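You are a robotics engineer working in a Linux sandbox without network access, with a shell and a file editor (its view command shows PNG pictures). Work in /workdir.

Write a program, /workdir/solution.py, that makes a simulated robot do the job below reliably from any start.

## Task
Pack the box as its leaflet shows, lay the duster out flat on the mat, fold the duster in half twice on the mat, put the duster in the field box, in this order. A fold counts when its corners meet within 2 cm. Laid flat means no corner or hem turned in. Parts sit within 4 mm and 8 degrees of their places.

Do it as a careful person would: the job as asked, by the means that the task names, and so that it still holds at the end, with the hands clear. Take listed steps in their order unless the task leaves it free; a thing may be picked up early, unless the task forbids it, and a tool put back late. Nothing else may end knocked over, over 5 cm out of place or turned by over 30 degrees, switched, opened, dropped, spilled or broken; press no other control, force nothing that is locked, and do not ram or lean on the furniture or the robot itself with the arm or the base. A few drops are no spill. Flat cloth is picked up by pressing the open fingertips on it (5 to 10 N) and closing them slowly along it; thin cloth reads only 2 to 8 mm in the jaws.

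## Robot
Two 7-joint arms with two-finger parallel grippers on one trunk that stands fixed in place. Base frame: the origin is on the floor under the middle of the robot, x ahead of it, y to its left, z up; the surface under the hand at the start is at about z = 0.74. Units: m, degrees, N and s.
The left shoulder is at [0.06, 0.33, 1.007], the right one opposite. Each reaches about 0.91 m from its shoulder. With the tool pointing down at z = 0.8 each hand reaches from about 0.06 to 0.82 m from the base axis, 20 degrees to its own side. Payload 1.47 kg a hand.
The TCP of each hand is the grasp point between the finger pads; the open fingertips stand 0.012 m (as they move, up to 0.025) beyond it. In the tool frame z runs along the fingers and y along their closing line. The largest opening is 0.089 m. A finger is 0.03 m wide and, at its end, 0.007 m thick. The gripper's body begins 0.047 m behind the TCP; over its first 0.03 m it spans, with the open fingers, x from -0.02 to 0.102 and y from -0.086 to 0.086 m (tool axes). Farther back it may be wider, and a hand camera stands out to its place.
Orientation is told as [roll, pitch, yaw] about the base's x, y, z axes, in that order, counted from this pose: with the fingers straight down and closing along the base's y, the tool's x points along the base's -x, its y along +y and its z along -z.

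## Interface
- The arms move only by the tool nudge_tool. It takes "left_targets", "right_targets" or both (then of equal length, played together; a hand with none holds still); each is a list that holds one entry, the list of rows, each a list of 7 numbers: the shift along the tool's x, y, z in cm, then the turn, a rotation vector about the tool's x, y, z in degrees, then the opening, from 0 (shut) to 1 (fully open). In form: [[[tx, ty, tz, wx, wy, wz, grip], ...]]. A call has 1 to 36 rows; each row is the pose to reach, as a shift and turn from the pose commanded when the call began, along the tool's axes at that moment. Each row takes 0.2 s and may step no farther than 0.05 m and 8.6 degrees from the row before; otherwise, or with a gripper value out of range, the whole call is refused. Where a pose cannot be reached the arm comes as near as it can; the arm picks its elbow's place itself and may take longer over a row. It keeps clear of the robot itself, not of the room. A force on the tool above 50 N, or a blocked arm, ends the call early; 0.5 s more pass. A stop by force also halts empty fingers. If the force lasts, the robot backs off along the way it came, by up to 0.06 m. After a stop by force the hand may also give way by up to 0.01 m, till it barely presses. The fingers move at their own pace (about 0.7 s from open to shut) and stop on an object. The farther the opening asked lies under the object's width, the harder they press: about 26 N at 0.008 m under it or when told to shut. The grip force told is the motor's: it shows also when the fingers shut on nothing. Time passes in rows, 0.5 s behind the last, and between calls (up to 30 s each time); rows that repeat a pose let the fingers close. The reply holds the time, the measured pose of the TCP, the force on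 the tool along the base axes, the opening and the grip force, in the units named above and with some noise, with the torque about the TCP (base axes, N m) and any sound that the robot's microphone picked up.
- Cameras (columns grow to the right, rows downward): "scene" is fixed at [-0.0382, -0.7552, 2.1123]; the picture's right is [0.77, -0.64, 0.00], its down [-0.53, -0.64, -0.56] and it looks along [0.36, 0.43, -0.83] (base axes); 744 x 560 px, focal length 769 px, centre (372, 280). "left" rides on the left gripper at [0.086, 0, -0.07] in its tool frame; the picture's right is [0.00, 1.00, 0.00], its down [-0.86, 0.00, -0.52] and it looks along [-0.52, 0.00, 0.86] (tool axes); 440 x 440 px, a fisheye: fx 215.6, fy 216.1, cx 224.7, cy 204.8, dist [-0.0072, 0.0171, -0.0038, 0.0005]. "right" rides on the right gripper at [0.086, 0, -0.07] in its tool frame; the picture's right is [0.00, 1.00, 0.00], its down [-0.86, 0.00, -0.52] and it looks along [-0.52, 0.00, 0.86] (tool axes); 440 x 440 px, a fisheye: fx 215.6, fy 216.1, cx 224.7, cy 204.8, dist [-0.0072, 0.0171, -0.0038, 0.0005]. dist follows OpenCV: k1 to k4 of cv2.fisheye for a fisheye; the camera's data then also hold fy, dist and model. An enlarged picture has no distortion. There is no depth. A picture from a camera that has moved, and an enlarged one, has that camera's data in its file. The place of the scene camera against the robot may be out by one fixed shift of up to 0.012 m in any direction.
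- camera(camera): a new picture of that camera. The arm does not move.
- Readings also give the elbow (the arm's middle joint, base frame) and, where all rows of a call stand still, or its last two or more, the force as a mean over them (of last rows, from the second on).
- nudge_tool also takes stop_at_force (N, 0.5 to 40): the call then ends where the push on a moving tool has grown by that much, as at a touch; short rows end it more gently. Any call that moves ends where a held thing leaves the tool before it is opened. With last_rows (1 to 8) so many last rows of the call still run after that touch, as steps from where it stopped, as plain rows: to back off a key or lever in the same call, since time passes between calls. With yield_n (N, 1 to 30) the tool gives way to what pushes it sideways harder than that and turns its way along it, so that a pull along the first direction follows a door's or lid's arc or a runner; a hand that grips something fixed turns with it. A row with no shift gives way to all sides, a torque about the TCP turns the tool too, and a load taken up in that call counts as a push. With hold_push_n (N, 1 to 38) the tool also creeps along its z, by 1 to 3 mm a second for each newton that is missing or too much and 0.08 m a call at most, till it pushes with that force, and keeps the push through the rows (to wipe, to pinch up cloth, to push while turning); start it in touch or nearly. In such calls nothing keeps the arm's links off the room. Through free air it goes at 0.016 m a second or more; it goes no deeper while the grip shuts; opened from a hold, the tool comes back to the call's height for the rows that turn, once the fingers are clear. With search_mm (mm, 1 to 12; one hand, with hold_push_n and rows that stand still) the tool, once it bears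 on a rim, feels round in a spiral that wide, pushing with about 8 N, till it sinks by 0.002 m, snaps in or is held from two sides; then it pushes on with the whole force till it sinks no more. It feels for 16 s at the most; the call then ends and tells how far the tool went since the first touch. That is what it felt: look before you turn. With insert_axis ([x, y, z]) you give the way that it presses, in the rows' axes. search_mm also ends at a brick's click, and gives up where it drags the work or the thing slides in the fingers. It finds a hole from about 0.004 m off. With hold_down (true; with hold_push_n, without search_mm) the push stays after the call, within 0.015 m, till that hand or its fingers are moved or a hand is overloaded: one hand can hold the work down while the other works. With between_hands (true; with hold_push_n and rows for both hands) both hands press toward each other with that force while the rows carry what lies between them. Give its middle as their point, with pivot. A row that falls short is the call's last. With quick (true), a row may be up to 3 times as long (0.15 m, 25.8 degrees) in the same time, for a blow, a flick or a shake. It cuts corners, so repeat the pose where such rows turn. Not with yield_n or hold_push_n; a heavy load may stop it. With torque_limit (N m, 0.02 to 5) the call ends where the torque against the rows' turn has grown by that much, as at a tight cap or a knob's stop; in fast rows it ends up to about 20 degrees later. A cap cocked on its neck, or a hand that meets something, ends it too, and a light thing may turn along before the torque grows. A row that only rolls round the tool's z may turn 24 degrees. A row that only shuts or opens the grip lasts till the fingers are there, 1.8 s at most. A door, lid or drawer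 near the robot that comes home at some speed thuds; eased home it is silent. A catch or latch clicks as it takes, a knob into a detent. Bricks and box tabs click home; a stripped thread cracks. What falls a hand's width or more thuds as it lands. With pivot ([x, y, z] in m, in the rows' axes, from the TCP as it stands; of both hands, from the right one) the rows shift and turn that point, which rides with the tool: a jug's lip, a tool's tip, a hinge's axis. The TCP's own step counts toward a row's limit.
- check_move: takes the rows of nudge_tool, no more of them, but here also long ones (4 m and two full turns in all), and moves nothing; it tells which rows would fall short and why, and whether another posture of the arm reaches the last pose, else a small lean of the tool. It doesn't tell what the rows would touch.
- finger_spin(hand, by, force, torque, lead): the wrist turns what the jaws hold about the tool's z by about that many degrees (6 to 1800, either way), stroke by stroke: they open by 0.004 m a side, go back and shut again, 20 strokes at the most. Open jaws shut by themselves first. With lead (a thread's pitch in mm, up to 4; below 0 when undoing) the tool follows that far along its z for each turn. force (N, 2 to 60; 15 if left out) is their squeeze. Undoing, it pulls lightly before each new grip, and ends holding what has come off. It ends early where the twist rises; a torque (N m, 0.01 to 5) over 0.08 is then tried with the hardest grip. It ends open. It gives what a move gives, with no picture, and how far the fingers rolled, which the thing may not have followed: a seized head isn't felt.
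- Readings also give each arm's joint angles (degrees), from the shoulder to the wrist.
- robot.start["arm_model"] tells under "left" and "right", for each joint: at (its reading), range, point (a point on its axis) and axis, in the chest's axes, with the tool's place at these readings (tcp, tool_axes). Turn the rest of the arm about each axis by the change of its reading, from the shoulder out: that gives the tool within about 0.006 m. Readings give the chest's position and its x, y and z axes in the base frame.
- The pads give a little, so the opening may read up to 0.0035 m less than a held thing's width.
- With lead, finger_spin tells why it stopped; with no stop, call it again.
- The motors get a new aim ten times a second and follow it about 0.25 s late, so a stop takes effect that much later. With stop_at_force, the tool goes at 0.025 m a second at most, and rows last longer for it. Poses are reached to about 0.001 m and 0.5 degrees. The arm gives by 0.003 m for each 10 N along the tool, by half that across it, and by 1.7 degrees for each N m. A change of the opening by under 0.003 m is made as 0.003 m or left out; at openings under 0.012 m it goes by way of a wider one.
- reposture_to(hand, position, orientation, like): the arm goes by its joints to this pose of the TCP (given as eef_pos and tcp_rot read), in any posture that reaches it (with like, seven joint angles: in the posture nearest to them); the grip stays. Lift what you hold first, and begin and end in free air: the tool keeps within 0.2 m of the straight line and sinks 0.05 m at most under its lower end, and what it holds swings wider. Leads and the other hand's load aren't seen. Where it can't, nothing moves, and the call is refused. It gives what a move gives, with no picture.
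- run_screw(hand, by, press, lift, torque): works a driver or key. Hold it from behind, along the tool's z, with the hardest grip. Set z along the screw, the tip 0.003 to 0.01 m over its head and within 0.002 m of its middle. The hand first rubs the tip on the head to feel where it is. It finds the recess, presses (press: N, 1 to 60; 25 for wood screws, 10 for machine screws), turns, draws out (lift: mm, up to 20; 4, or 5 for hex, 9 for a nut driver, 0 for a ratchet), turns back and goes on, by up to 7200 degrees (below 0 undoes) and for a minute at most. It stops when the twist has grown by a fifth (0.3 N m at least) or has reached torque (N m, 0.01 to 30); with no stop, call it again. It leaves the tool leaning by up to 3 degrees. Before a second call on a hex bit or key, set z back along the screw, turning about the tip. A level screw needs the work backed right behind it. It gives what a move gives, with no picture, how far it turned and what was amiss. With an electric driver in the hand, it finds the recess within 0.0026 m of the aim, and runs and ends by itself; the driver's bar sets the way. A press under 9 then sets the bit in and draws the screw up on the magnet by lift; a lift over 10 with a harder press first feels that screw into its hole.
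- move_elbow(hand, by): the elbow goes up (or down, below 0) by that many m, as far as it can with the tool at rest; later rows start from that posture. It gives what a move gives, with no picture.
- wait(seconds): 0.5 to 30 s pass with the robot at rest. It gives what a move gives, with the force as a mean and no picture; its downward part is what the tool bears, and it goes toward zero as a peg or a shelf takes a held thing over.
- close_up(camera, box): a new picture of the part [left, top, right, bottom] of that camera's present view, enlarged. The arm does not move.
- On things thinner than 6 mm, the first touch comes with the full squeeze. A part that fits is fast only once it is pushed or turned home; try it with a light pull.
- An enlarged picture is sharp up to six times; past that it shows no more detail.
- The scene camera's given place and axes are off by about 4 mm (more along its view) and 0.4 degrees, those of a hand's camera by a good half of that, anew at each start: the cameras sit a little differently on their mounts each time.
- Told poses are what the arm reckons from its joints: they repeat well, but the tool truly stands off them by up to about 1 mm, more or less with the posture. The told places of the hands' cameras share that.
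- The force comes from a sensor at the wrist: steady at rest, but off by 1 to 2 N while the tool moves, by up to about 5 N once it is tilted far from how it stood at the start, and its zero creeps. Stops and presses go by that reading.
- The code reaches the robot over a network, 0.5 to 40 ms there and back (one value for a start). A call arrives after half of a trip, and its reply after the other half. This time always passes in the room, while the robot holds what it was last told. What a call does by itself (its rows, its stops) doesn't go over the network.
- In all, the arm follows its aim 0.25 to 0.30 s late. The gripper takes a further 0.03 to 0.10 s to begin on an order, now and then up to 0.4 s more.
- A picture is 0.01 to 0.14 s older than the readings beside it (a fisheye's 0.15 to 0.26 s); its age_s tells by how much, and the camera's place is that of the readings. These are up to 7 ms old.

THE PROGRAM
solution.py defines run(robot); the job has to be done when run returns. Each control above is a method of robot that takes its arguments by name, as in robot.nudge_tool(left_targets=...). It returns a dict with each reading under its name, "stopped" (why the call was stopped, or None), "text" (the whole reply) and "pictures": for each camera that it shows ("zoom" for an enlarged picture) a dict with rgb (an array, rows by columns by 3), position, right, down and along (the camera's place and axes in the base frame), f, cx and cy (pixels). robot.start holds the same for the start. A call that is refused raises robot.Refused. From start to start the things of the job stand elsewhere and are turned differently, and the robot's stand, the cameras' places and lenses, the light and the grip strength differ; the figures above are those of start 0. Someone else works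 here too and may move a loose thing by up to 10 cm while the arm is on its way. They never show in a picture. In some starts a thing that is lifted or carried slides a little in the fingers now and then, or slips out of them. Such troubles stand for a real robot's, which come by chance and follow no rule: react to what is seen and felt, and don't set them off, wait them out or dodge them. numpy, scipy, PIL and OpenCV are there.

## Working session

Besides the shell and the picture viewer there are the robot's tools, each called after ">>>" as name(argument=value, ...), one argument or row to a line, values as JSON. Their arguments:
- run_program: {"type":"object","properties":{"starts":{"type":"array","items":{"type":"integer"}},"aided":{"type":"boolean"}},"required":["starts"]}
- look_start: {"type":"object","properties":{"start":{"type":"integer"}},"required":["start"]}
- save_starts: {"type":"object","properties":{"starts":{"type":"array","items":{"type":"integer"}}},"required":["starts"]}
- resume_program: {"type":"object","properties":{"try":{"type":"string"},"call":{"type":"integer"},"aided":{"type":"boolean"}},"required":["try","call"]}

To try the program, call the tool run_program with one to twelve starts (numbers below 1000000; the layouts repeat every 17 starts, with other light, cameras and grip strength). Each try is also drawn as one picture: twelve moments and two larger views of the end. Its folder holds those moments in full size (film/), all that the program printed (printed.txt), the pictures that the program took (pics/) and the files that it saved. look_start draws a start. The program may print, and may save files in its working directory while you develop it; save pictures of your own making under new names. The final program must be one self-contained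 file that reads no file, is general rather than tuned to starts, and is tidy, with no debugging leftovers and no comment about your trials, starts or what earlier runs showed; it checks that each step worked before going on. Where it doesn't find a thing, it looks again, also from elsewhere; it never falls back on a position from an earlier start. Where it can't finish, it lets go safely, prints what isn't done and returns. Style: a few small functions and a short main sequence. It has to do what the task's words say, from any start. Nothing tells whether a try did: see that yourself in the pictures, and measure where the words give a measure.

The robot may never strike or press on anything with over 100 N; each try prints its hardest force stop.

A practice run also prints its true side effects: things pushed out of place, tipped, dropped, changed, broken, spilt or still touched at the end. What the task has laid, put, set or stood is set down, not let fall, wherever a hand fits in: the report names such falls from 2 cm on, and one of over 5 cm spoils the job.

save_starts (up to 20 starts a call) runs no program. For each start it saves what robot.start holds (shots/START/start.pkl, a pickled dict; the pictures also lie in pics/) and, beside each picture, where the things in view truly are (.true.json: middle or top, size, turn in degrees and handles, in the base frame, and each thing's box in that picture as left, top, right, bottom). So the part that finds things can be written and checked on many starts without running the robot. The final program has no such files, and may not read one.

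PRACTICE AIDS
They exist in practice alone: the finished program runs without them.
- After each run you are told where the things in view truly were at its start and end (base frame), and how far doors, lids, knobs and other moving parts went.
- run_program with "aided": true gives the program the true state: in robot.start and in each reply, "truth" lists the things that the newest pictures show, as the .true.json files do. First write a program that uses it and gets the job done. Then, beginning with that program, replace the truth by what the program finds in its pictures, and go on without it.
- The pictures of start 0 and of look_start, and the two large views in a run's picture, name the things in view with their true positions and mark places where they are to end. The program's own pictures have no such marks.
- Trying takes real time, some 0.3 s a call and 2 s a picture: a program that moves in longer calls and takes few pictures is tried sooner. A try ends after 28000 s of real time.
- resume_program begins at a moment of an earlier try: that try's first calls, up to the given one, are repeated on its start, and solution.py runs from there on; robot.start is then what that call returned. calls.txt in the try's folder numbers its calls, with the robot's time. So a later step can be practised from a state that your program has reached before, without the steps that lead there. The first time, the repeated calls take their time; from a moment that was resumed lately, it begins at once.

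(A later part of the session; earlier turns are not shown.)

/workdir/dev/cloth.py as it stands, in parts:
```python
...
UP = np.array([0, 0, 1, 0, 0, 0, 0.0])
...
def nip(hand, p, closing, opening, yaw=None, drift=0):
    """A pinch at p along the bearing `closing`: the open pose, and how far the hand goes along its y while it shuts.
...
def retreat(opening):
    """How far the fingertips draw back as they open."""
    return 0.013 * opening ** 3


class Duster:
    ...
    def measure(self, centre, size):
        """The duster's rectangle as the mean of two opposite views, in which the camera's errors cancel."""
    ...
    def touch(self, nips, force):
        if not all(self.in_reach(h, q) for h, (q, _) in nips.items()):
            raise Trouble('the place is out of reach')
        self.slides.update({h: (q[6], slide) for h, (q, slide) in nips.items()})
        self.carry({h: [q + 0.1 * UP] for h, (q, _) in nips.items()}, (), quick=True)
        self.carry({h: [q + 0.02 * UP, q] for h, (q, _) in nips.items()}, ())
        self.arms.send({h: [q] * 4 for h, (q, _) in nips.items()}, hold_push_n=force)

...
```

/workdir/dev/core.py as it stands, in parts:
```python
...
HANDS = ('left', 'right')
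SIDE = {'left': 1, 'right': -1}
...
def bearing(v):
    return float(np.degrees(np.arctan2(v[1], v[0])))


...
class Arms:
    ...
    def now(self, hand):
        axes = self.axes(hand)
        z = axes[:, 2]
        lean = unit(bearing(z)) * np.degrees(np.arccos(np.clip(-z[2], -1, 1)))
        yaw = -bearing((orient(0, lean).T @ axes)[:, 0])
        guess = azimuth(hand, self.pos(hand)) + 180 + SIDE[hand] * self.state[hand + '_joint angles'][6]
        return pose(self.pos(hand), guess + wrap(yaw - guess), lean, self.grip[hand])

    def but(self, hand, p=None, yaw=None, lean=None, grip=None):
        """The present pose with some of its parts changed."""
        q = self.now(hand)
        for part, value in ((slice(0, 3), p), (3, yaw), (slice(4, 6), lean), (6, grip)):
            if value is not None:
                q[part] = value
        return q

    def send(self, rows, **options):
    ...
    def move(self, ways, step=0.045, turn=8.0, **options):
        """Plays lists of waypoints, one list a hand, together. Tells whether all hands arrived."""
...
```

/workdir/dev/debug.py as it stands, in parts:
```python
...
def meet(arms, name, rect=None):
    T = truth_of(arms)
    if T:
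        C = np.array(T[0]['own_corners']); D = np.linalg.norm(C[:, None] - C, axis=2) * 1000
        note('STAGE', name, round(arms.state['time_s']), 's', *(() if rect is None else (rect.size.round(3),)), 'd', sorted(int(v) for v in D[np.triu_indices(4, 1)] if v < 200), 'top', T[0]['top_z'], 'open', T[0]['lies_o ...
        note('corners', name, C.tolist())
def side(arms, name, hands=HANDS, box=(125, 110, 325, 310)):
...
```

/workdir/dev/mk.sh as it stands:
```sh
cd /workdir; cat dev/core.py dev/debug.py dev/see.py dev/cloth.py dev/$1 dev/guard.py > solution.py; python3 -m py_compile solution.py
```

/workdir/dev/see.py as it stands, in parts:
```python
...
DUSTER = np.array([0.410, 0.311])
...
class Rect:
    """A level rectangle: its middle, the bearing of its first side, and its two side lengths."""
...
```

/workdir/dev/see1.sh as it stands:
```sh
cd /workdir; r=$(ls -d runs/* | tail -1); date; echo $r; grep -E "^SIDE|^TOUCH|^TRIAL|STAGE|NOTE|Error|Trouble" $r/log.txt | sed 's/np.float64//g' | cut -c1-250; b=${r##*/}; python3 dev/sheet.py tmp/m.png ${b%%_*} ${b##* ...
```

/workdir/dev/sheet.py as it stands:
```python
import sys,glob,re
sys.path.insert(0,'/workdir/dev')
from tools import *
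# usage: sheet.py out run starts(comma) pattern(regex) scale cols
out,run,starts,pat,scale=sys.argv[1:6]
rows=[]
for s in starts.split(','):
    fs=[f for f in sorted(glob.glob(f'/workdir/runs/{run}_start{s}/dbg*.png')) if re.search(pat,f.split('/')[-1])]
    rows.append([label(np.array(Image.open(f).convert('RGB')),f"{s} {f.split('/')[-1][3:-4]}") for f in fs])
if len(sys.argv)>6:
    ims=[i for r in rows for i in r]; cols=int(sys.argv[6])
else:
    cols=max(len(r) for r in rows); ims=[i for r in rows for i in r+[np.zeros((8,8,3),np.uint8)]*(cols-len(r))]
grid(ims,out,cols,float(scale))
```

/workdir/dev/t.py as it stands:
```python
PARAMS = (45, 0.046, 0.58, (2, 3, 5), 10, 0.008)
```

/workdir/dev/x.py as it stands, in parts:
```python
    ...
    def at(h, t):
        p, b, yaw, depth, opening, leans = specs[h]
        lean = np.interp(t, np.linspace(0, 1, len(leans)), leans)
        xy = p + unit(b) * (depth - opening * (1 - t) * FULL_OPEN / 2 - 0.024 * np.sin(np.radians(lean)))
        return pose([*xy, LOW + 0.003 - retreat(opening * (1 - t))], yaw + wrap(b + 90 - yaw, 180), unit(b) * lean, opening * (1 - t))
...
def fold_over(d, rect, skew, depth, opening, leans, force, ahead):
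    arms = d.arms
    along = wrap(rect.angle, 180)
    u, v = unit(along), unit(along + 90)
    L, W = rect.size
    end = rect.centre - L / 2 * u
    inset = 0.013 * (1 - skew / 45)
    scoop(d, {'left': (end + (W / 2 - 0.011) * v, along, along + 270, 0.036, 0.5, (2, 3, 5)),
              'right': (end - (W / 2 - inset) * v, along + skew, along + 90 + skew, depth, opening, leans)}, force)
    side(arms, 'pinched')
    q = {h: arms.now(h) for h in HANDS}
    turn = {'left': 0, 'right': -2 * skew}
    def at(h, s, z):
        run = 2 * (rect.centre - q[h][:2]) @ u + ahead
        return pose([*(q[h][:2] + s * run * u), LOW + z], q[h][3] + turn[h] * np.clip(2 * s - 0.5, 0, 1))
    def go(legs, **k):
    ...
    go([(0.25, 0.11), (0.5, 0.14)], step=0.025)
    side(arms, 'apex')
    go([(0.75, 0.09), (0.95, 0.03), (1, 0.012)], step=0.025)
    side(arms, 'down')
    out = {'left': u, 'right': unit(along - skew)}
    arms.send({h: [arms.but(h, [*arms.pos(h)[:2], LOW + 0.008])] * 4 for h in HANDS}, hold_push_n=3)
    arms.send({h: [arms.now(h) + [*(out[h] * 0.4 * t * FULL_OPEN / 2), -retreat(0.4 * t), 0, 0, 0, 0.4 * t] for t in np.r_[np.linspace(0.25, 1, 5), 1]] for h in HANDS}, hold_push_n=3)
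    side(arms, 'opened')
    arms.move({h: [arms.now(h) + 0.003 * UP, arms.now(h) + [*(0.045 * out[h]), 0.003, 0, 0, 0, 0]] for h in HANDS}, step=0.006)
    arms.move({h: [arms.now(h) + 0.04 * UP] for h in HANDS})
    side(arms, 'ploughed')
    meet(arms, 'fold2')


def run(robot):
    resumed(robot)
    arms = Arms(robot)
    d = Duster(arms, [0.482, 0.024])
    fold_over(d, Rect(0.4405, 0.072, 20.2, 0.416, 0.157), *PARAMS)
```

```bash
bash /workdir/dev/see1.sh
```

```text
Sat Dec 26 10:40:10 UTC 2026
runs/025_start4
TOUCH {'left': ((0.7643), (10.4), 0.124), 'right': ((0.7637), (6.8), -0.028)}
SIDE pinched {'left': 0.0027, 'right': 0.0027} [[0.664, 0.075, 0.743], [0.66, 0.071, 0.746], [0.299, -0.036, 0.756], [0.291, -0.031, 0.741]]
SIDE up {'left': 0.0027, 'right': 0.0027} [[0.664, 0.075, 0.743], [0.66, 0.071, 0.746], [0.311, -0.033, 0.795], [0.303, -0.029, 0.781]]
SIDE apex {'left': 0.0027, 'right': 0.0027} [[0.664, 0.075, 0.743], [0.66, 0.071, 0.746], [0.463, 0.022, 0.893], [0.459, 0.03, 0.878]]
SIDE down {'left': 0.0027, 'right': 0.0027} [[0.666, 0.076, 0.741], [0.664, 0.072, 0.744], [0.625, 0.083, 0.765], [0.629, 0.092, 0.751]]
SIDE opened {'left': 0.0356, 'right': 0.0352} [[0.666, 0.076, 0.742], [0.663, 0.071, 0.746], [0.637, 0.074, 0.771], [0.631, 0.092, 0.747]]
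  NOTE ['right hand out of reach, approached as far as the arm can: row 5 (row 5: the arm is stretched; short by 0.005 m and 0.0 degrees)']
SIDE ploughed {'left': 0.0352, 'right': 0.0352} [[0.666, 0.075, 0.741], [0.664, 0.07, 0.742], [0.675, 0.078, 0.748], [0.648, 0.082, 0.756]]
STAGE fold2 182 s d [5, 11, 14, 24, 24, 28] top 0.762 open 0.26
```

View /workdir/tmp/m.png

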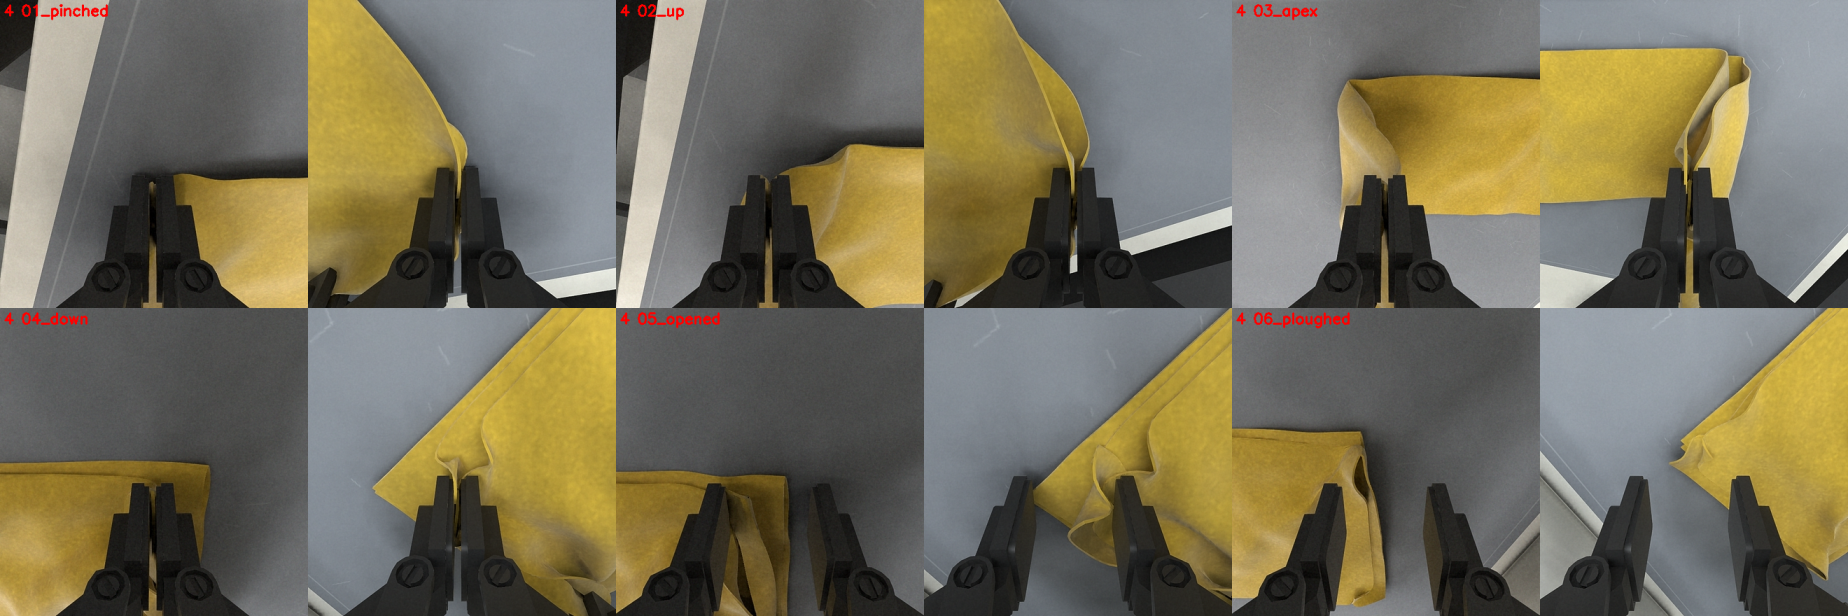

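```bash
cd /workdir && python3 - <<'E'
s=open('dev/x5.py').read()
s=s.replace("""    fold_over(d, Rect(0.4405, 0.072, 20.2, 0.416, 0.157), *PARAMS)
""","""    r = Rect(0.4405, 0.072, 20.2, 0.416, 0.157)
    d.touch({h: nip(h, r.at(0.7 * SIDE[h], -0.7), 110, 0, 200) for h in HANDS}, 4)
    arms.send({h: [arms.now(h) + [0.006 * t * (h == 'right'), -(0.08 if h == 'left' else 0.03) * t, 0, 0, 0, 0, 0] for t in np.linspace(0.2, 1, 5)] for h in HANDS}, hold_push_n=4)
    arms.move({h: [arms.now(h) + 0.1 * UP] for h in HANDS})
    r = d.measure(np.array([0.45, 0.02]), DUSTER * [1, 0.51])
    fold_over(d, r, *PARAMS)
""").replace("0.045 * out[h]","0.06 * out[h]")
open('dev/x5.py','w').write(s)
E
echo "PARAMS = (45, 0.044, 0.58, (2, 3, 5), 10, 0.003)" > dev/t.py
cat dev/t.py dev/x5.py > dev/x.py; bash dev/mk.sh x.py
```

```text
(no output)
```

>>> resume_program(
  try="020_start4",
  call=83,
  aided=true,
)

```text
start 4: the program ran to its end; ended at 198 s after 37 calls; force stops 0; side effects: none; picture: runs/026_start4/film.png
truly, at the start (base frame, m): flight pack middle [0.573, -0.399, 0.795], turned -76.0 degrees; flight pack middle [0.629, -0.392, 0.795], turned -90.0 degrees; glue bottle middle [0.649, -0.498, 0.791], turned 60.0 degrees; propeller tube middle [0.657, -0.307, 0.807], turned -171.0 degrees; cell checker middle [0.582, -0.488, 0.778], turned 131.0 degrees; duster middle [0.688, 0.021, 0.763], its own corners [[0.624, 0.107, 0.741], [0.597, 0.017, 0.748], [0.799, -0.068, 0.741], [0.64, 0.078, 0.784]], 18% lying open; mat top [0.482, 0.024, 0.74], turned -90.0 degrees; field box top [0.343, -0.421, 0.746], turned -90.0 degrees; field box middle [0.375, -0.421, 0.763], turned -90.0 degrees; field box leaflet middle [0.861, -0.318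, 0.873], turned -95.0 degrees; teal t-shirt middle [0.881, 0.114, 0.779], its own corners (two of the hem, then the upper outer ends) [[0.8, 0.119, 0.746], [0.876, 0.137, 0.745], [0.897, 0.015, 0.745], [0.82, 0.187, 0.747]], the middle of its top edge [0.973, 0.061, 0.746], 17% lying open; laundry tub middle [0.872, 0.104, 0.782], turned -90.0 degrees; folded teal t-shirt middle [0.378, 0.461, 0.771], turned -89.0 degrees; folded teal t-shirt middle [0.376, 0.453, 0.75], turned -91.0 degrees
truly, at the end (base frame, m): flight pack middle [0.629, -0.392, 0.795], turned -90.0 degrees; propeller tube middle [0.657, -0.307, 0.807], turned -171.0 degrees; duster middle [0.556, 0.039, 0.744], its own corners [[0.667, -0.018, 0.741], [0.665, -0.022, 0.744], [0.668, -0.016, 0.746], [0.65, -0.005, 0.757]], 26% lying open; mat top [0.482, 0.024, 0.74], turned -90.0 degrees; laundry tub middle [0.872, 0.104, 0.782], turned -90.0 degrees; teal t-shirt middle [0.881, 0.114, 0.779], its own corners (two of the hem, then the upper outer ends) [[0.8, 0.119, 0.746], [0.876, 0.137, 0.745], [0.897, 0.015, 0.745], [0.82, 0.187, 0.747]], the middle of its top edge [0.973, 0.061, 0.746], 17% lying open; field box leaflet middle [0.861, -0.318, 0.873], turned -95.0 degrees; folded teal t-shirt middle [0.378, 0.461, 0.771], turned -89.0 degrees; folded teal t-shirt middle [0.376, 0.453, 0.75], turned -91.0 degrees
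```

```bash
bash /workdir/dev/see1.sh
```

```text
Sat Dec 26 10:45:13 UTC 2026
runs/026_start4
TOUCH {'left': ((0.7645), (5.2), 0.017), 'right': ((0.7638), (7.6), 0.016)}
SIDE pinched {'left': 0.0036, 'right': 0.0027} [[0.665, -0.017, 0.741], [0.661, -0.021, 0.744], [0.294, -0.059, 0.766], [0.297, -0.06, 0.741]]
SIDE up {'left': 0.0032, 'right': 0.0027} [[0.665, -0.017, 0.741], [0.661, -0.021, 0.744], [0.307, -0.057, 0.805], [0.309, -0.059, 0.781]]
SIDE apex {'left': 0.0032, 'right': 0.0027} [[0.665, -0.017, 0.741], [0.661, -0.021, 0.744], [0.463, -0.031, 0.902], [0.462, -0.032, 0.879]]
SIDE down {'left': 0.0032, 'right': 0.0027} [[0.667, -0.017, 0.741], [0.665, -0.021, 0.744], [0.63, 0.002, 0.776], [0.629, 0.003, 0.752]]
SIDE opened {'left': 0.0364, 'right': 0.036} [[0.667, -0.018, 0.741], [0.665, -0.021, 0.744], [0.662, -0.013, 0.762], [0.636, 0.003, 0.754]]
SIDE ploughed {'left': 0.036, 'right': 0.036} [[0.667, -0.018, 0.741], [0.665, -0.022, 0.744], [0.668, -0.016, 0.746], [0.65, -0.005, 0.757]]
STAGE fold2 198 s d [5, 5, 7, 23, 26, 26] top 0.767 open 0.26
```

View /workdir/tmp/m.png

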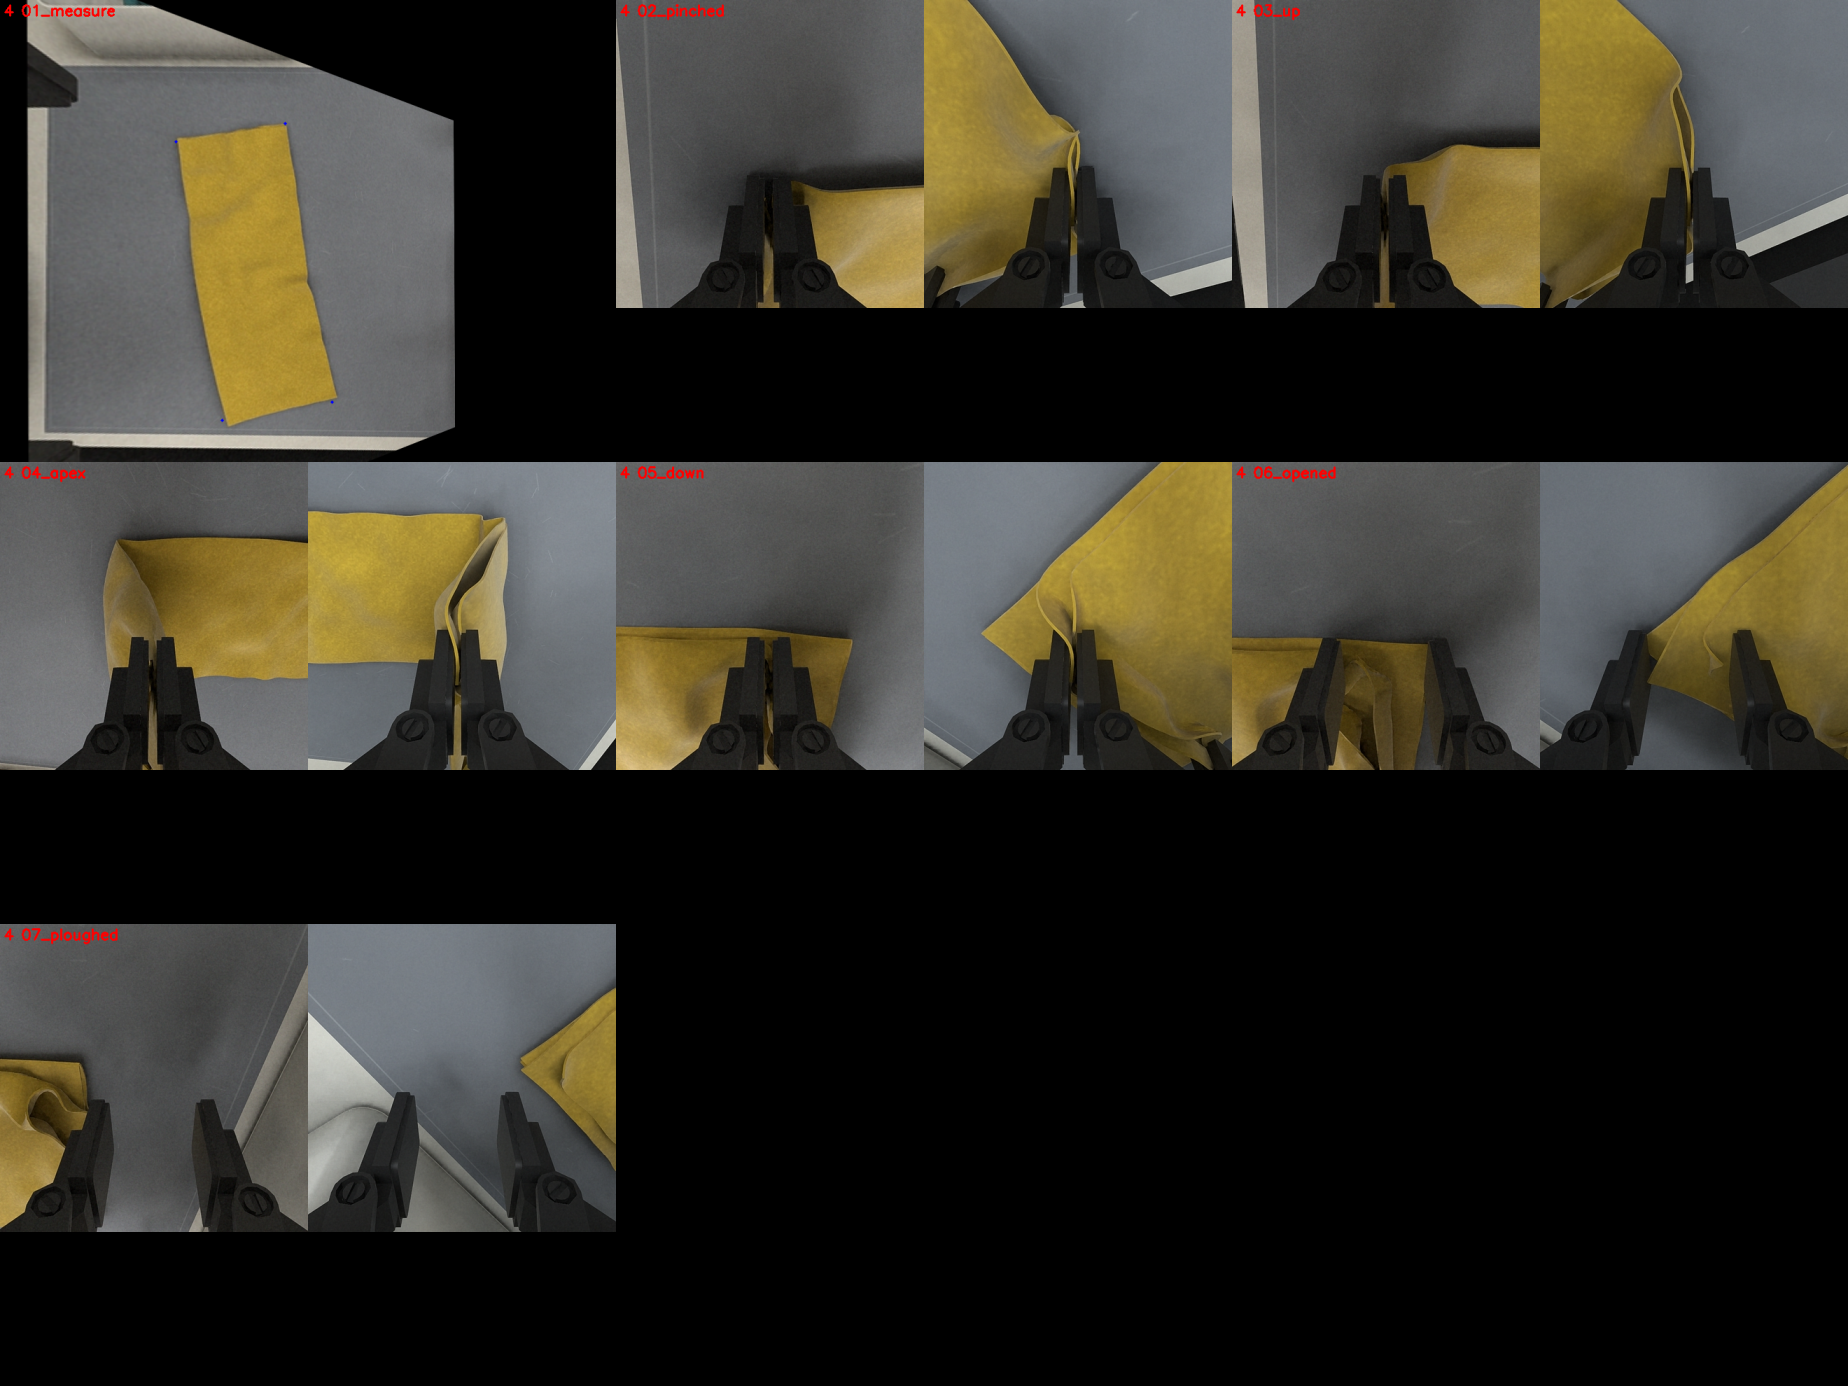

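```bash
cd /workdir && python3 - <<'E'
s=open('dev/x5.py').read()
s=s.replace("along + 270, 0.036, 0.5, (2, 3, 5))","along + 270, 0.033, 0.5, (0, 0))")
s=s.replace("""    meet(arms, 'fold2')
""","""    meet(arms, 'fold2')
    tip = rect.centre + L / 2 * u - W / 2 * v
    o = out['right']
    yaw = arms.now('right')[3]
    pin = rect.centre + (L / 2 - 0.05) * u + (W / 2 - 0.015) * v
    d.touch({'left': nip('left', pin, along, 0, along + 270), 'right': nip('right', tip - 0.045 * o, bearing(o), 0, yaw)}, 4)
    arms.send({'left': [arms.now('left')] * 8, 'right': [arms.now('right') + [*(0.04 * t * o), 0, 0, 0, 0, 0] for t in np.linspace(0.125, 1, 8)]}, hold_push_n=4)
    side(arms, 'swept')
    arms.send({h: [arms.now(h)] * 15 for h in HANDS}, hold_push_n=10)
    arms.move({h: [arms.now(h) + 0.04 * UP] for h in HANDS})
    side(arms, 'pressed')
    meet(arms, 'pressed')
    d.touch({'right': nip('right', tip - 0.045 * o, bearing(o), 0, yaw)}, 4)
    arms.send({'right': [arms.but('right', lean=-o * 1.5) + [*(o * 0.03 * t), -retreat(0.68 * t), 0, 0, 0, 0.68 * t] for t in np.r_[np.linspace(0.15, 1, 10), 1]]}, hold_push_n=6)
    arms.move({'right': [arms.now('right') + 0.04 * UP]})
    side(arms, 'ironed')
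    meet(arms, 'ironed')
""")
open('dev/x5.py','w').write(s)
E
echo "PARAMS = (45, 0.036, 0.52, (2, 3, 5), 8, 0.003)" > dev/t.py
cat dev/t.py dev/x5.py > dev/x.py; bash dev/mk.sh x.py
```

```text
(no output)
```

>>> resume_program(
  try="020_start4",
  call=83,
  aided=true,
)

```text
start 4: the program ran to its end; ended at 219 s after 56 calls; force stops 0; side effects: none; picture: runs/027_start4/film.png
truly, at the start (base frame, m): flight pack middle [0.573, -0.399, 0.795], turned -76.0 degrees; flight pack middle [0.629, -0.392, 0.795], turned -90.0 degrees; glue bottle middle [0.649, -0.498, 0.791], turned 60.0 degrees; propeller tube middle [0.657, -0.307, 0.807], turned -171.0 degrees; cell checker middle [0.582, -0.488, 0.778], turned 131.0 degrees; duster middle [0.688, 0.021, 0.763], its own corners [[0.624, 0.107, 0.741], [0.597, 0.017, 0.748], [0.799, -0.068, 0.741], [0.64, 0.078, 0.784]], 18% lying open; mat top [0.482, 0.024, 0.74], turned -90.0 degrees; field box top [0.343, -0.421, 0.746], turned -90.0 degrees; field box middle [0.375, -0.421, 0.763], turned -90.0 degrees; field box leaflet middle [0.861, -0.318, 0.873], turned -95.0 degrees; teal t-shirt middle [0.881, 0.114, 0.779], its own corners (two of the hem, then the upper outer ends) [[0.8, 0.119, 0.746], [0.876, 0.137, 0.745], [0.897, 0.015, 0.745], [0.82, 0.187, 0.747]], the middle of its top edge [0.973, 0.061, 0.746], 17% lying open; laundry tub middle [0.872, 0.104, 0.782], turned -90.0 degrees; folded teal t-shirt middle [0.378, 0.461, 0.771], turned -89.0 degrees; folded teal t-shirt middle [0.376, 0.453, 0.75], turned -91.0 degrees
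truly, at the end (base frame, m): flight pack middle [0.629, -0.392, 0.795], turned -90.0 degrees; propeller tube middle [0.657, -0.307, 0.807], turned -171.0 degrees; duster middle [0.577, 0.031, 0.744], its own corners [[0.697, -0.03, 0.741], [0.694, -0.034, 0.742], [0.7, -0.033, 0.742], [0.502, 0.082, 0.752]], 26% lying open; mat top [0.482, 0.024, 0.74], turned -90.0 degrees; laundry tub middle [0.872, 0.104, 0.782], turned -90.0 degrees; teal t-shirt middle [0.881, 0.114, 0.779], its own corners (two of the hem, then the upper outer ends) [[0.8, 0.119, 0.746], [0.876, 0.137, 0.745], [0.897, 0.015, 0.745], [0.82, 0.187, 0.747]], the middle of its top edge [0.973, 0.061, 0.746], 17% lying open; field box leaflet middle [0.861, -0.318, 0.873], turned -95.0 degrees; folded teal t-shirt middle [0.376, 0.453, 0.75], turned -91.0 degrees; folded teal t-shirt middle [0.378, 0.461, 0.771], turned -89.0 degrees
```

```bash
bash /workdir/dev/see1.sh 'dbg(0[2-9]|1)'
```

```text
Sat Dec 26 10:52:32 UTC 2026
runs/027_start4
TOUCH {'left': ((0.7649), (6.0), -0.204), 'right': ((0.7644), (9.1), -0.083)}
SIDE pinched {'left': 0.0027, 'right': 0.002} [[0.665, -0.016, 0.741], [0.661, -0.021, 0.744], [0.292, -0.068, 0.757], [0.288, -0.079, 0.741]]
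SIDE up {'left': 0.0027, 'right': 0.002} [[0.665, -0.016, 0.741], [0.661, -0.021, 0.744], [0.304, -0.066, 0.797], [0.27, -0.076, 0.741]]
SIDE apex {'left': 0.0027, 'right': 0.002} [[0.665, -0.016, 0.741], [0.661, -0.021, 0.744], [0.465, -0.039, 0.894], [0.389, 0.074, 0.741]]
SIDE down {'left': 0.0027, 'right': 0.002} [[0.67, -0.017, 0.741], [0.667, -0.021, 0.746], [0.637, -0.009, 0.766], [0.469, 0.088, 0.756]]
SIDE opened {'left': 0.036, 'right': 0.036} [[0.671, -0.018, 0.741], [0.669, -0.022, 0.744], [0.661, -0.019, 0.749], [0.469, 0.089, 0.753]]
SIDE ploughed {'left': 0.0356, 'right': 0.036} [[0.673, -0.022, 0.741], [0.671, -0.026, 0.743], [0.669, -0.018, 0.746], [0.485, 0.102, 0.75]]
STAGE fold2 198 s d [4, 7, 8] top 0.759 open 0.26
SIDE swept {'left': 0.0, 'right': 0.0} [[0.686, -0.025, 0.741], [0.684, -0.029, 0.743], [0.691, -0.029, 0.749], [0.492, 0.089, 0.751]]
SIDE pressed {'left': 0.0, 'right': 0.0} [[0.687, -0.024, 0.741], [0.685, -0.028, 0.742], [0.69, -0.026, 0.742], [0.492, 0.088, 0.751]]
STAGE pressed 211 s d [3, 4, 5] top 0.759 open 0.26
SIDE ironed {'left': 0.0, 'right': 0.0604} [[0.697, -0.03, 0.741], [0.694, -0.034, 0.742], [0.7, -0.033, 0.742], [0.502, 0.082, 0.752]]
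STAGE ironed 219 s d [4, 5, 6] top 0.76 open 0.26
```

View /workdir/tmp/m.png

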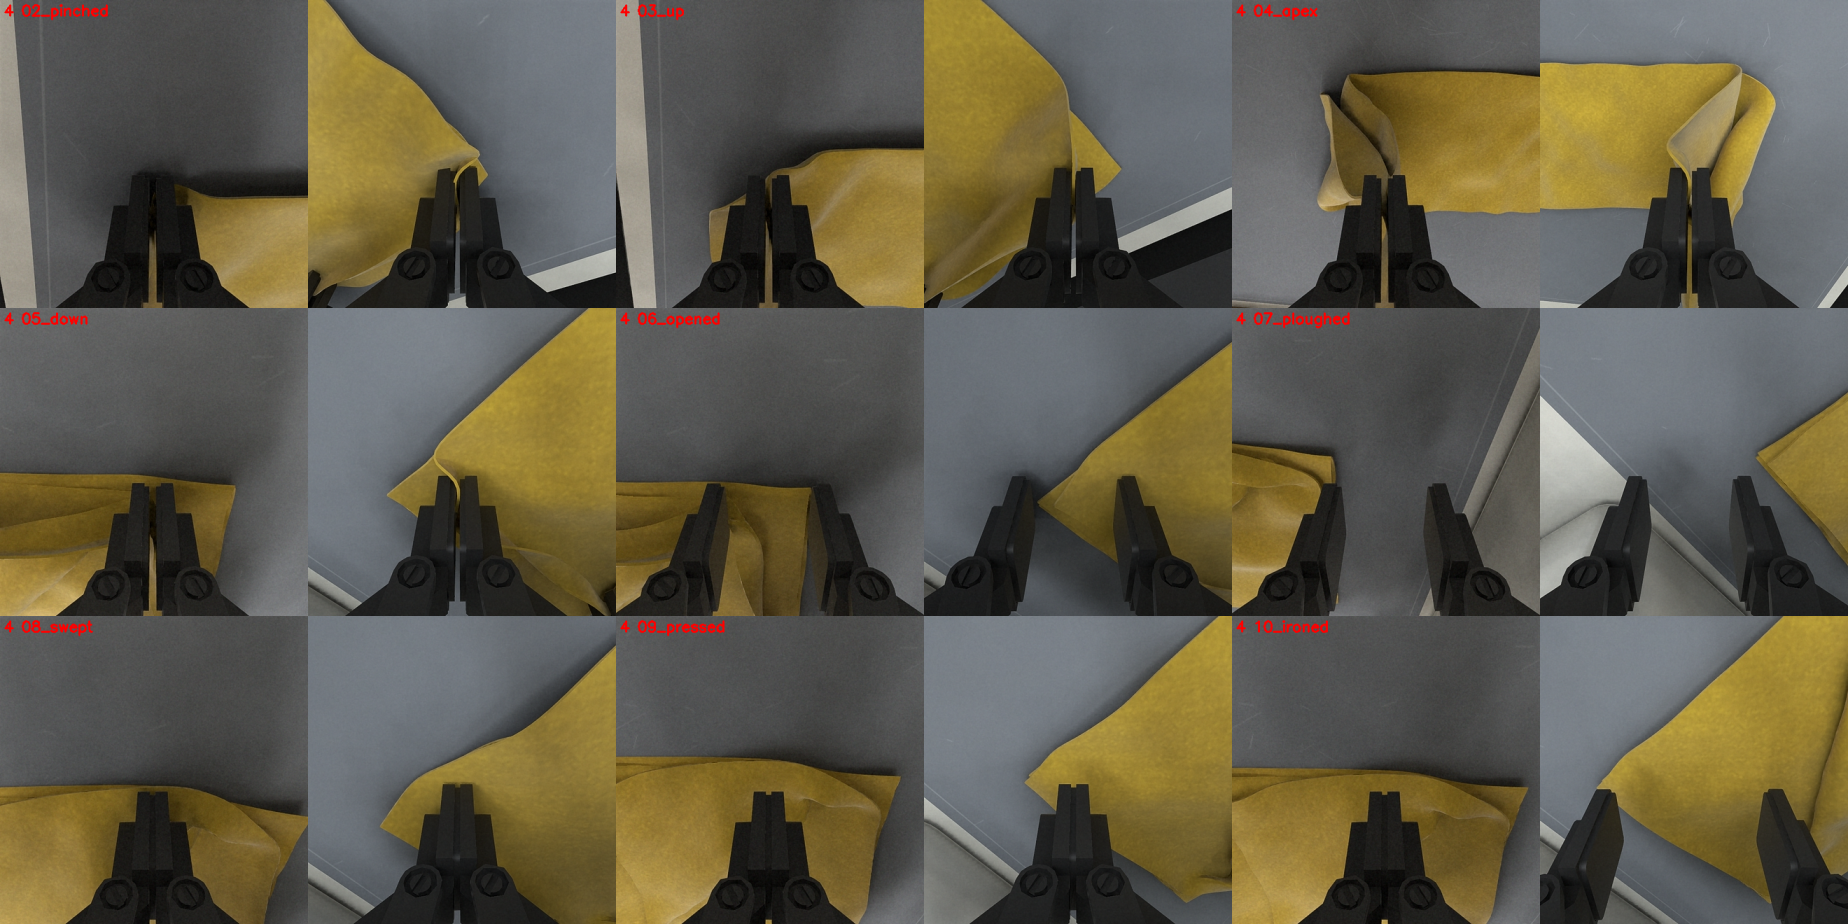

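```bash
cd /workdir && python3 - <<'E'
s=open('dev/x5.py').read()
a=s.index("    arms.move({h: [arms.now(h) + 0.003 * UP, arms.now(h) + [*(0.06")
b=s.index("def run(robot)")
s=s[:a]+"""    base = {h: arms.now(h) for h in HANDS}
    reach = {'left': 0.033, 'right': depth}
    def over(h, back, z):
        return base[h] + [*((reach[h] - back) * out[h]), z, 0, 0, 0, 0]
    arms.move({h: [base[h] + 0.002 * UP, over(h, 0.012, 0.002)] for h in HANDS}, step=0.005)
    for back, rows, force in ((0.012, 4, 5), (0.003, 4, 5), (0.008, 20, 15)):
        arms.move({h: [over(h, back, 0.002)] for h in HANDS}, step=0.005)
        arms.send({h: [arms.now(h)] * rows for h in HANDS}, hold_push_n=force)
        side(arms, 'pressing', ['right'])
        arms.move({h: [over(h, back, 0.035)] for h in HANDS})
        side(arms, 'pressed', ['right'])
        meet(arms, 'pressed')
        arms.move({h: [over(h, 0.035, 0.035), over(h, 0.035, 0.002)] for h in HANDS})


"""+s[b:]
open('dev/x5.py','w').write(s)
E
echo "PARAMS = (45, 0.048, 0.62, (2, 3, 5), 8, 0.003)" > dev/t.py
cat dev/t.py dev/x5.py > dev/x.py; bash dev/mk.sh x.py
```

```text
(no output)
```

>>> resume_program(
  try="020_start4",
  call=83,
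  aided=true,
)

```text
start 4: the program ran to its end; ended at 218 s after 54 calls; force stops 0; side effects: pit cloth is still touched; picture: runs/028_start4/film.png
truly, at the start (base frame, m): flight pack middle [0.573, -0.399, 0.795], turned -76.0 degrees; flight pack middle [0.629, -0.392, 0.795], turned -90.0 degrees; glue bottle middle [0.649, -0.498, 0.791], turned 60.0 degrees; propeller tube middle [0.657, -0.307, 0.807], turned -171.0 degrees; cell checker middle [0.582, -0.488, 0.778], turned 131.0 degrees; duster middle [0.688, 0.021, 0.763], its own corners [[0.624, 0.107, 0.741], [0.597, 0.017, 0.748], [0.799, -0.068, 0.741], [0.64, 0.078, 0.784]], 18% lying open; mat top [0.482, 0.024, 0.74], turned -90.0 degrees; field box top [0.343, -0.421, 0.746], turned -90.0 degrees; field box middle [0.375, -0.421, 0.763], turned -90.0 degrees; field box leaflet middle [0.861, -0.318, 0.873], turned -95.0 degrees; teal t-shirt middle [0.881, 0.114, 0.779], its own corners (two of the hem, then the upper outer ends) [[0.8, 0.119, 0.746], [0.876, 0.137, 0.745], [0.897, 0.015, 0.745], [0.82, 0.187, 0.747]], the middle of its top edge [0.973, 0.061, 0.746], 17% lying open; laundry tub middle [0.872, 0.104, 0.782], turned -90.0 degrees; folded teal t-shirt middle [0.378, 0.461, 0.771], turned -89.0 degrees; folded teal t-shirt middle [0.376, 0.453, 0.75], turned -91.0 degrees
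truly, at the end (base frame, m): flight pack middle [0.629, -0.392, 0.795], turned -90.0 degrees; glue bottle middle [0.649, -0.498, 0.791], turned 60.0 degrees; propeller tube middle [0.657, -0.307, 0.807], turned -171.0 degrees; duster middle [0.596, 0.026, 0.744], its own corners [[0.698, -0.023, 0.741], [0.696, -0.027, 0.742], [0.71, -0.044, 0.741], [0.691, -0.027, 0.752]], 28% lying open; mat top [0.482, 0.024, 0.74], turned -90.0 degrees; laundry tub middle [0.872, 0.104, 0.782], turned -90.0 degrees; teal t-shirt middle [0.881, 0.114, 0.779], its own corners (two of the hem, then the upper outer ends) [[0.8, 0.119, 0.746], [0.876, 0.137, 0.745], [0.897, 0.015, 0.745], [0.82, 0.187, 0.747]], the middle of its top edge [0.973, 0.061, 0.746], 17% lying open; field box leaflet middle [0.861, -0.318, 0.873], turned -95.0 degrees; folded teal t-shirt middle [0.376, 0.453, 0.75], turned -91.0 degrees; folded teal t-shirt middle [0.378, 0.461, 0.771], turned -89.0 degrees
```

```bash
bash /workdir/dev/see1.sh 'dbg(0[3-9]|1)' 0.6 4
```

```text
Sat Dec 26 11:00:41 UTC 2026
runs/028_start4
TOUCH {'left': ((0.7646), (6.8), -0.192), 'right': ((0.7633), (5.3), -0.053)}
SIDE pinched {'left': 0.0044, 'right': 0.0027} [[0.665, -0.017, 0.741], [0.661, -0.021, 0.744], [0.294, -0.054, 0.772], [0.302, -0.057, 0.742]]
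SIDE up {'left': 0.0024, 'right': 0.0027} [[0.665, -0.017, 0.741], [0.661, -0.021, 0.744], [0.307, -0.051, 0.812], [0.313, -0.057, 0.782]]
SIDE apex {'left': 0.0024, 'right': 0.0027} [[0.665, -0.017, 0.741], [0.661, -0.021, 0.744], [0.464, -0.024, 0.909], [0.464, -0.032, 0.878]]
SIDE down {'left': 0.0024, 'right': 0.0027} [[0.67, -0.016, 0.743], [0.668, -0.019, 0.746], [0.632, 0.008, 0.781], [0.626, 0.001, 0.751]]
SIDE opened {'left': 0.0356, 'right': 0.0356} [[0.671, -0.016, 0.741], [0.669, -0.02, 0.742], [0.651, -0.006, 0.77], [0.627, -0.001, 0.746]]
SIDE pressing {'left': 0.0356, 'right': 0.036} [[0.696, -0.023, 0.741], [0.694, -0.026, 0.745], [0.684, -0.029, 0.762], [0.657, -0.015, 0.745]]
SIDE pressed {'left': 0.0352, 'right': 0.0356} [[0.696, -0.022, 0.741], [0.694, -0.026, 0.742], [0.673, -0.03, 0.774], [0.662, -0.008, 0.755]]
STAGE pressed 200 s d [4, 31, 38, 38, 39, 41] top 0.774 open 0.25
SIDE pressing {'left': 0.0356, 'right': 0.036} [[0.697, -0.023, 0.741], [0.695, -0.027, 0.742], [0.701, -0.035, 0.766], [0.688, -0.016, 0.746]]
SIDE pressed {'left': 0.0352, 'right': 0.0356} [[0.697, -0.023, 0.741], [0.695, -0.027, 0.743], [0.707, -0.042, 0.742], [0.685, -0.018, 0.756]]
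STAGE pressed 207 s d [4, 18, 19, 19, 21, 35] top 0.764 open 0.28
SIDE pressing {'left': 0.0364, 'right': 0.0372} [[0.698, -0.022, 0.741], [0.696, -0.026, 0.741], [0.71, -0.042, 0.741], [0.692, -0.02, 0.749]]
  NOTE ['stopped in row 1 (right hand): the held thing left the tool; the commanded pose is now the measured one']
SIDE pressed {'left': 0.0352, 'right': 0.0356} [[0.698, -0.023, 0.741], [0.696, -0.027, 0.742], [0.709, -0.044, 0.741], [0.692, -0.024, 0.75]]
STAGE pressed 217 s d [4, 9, 10, 21, 23, 27] top 0.762 open 0.28
```

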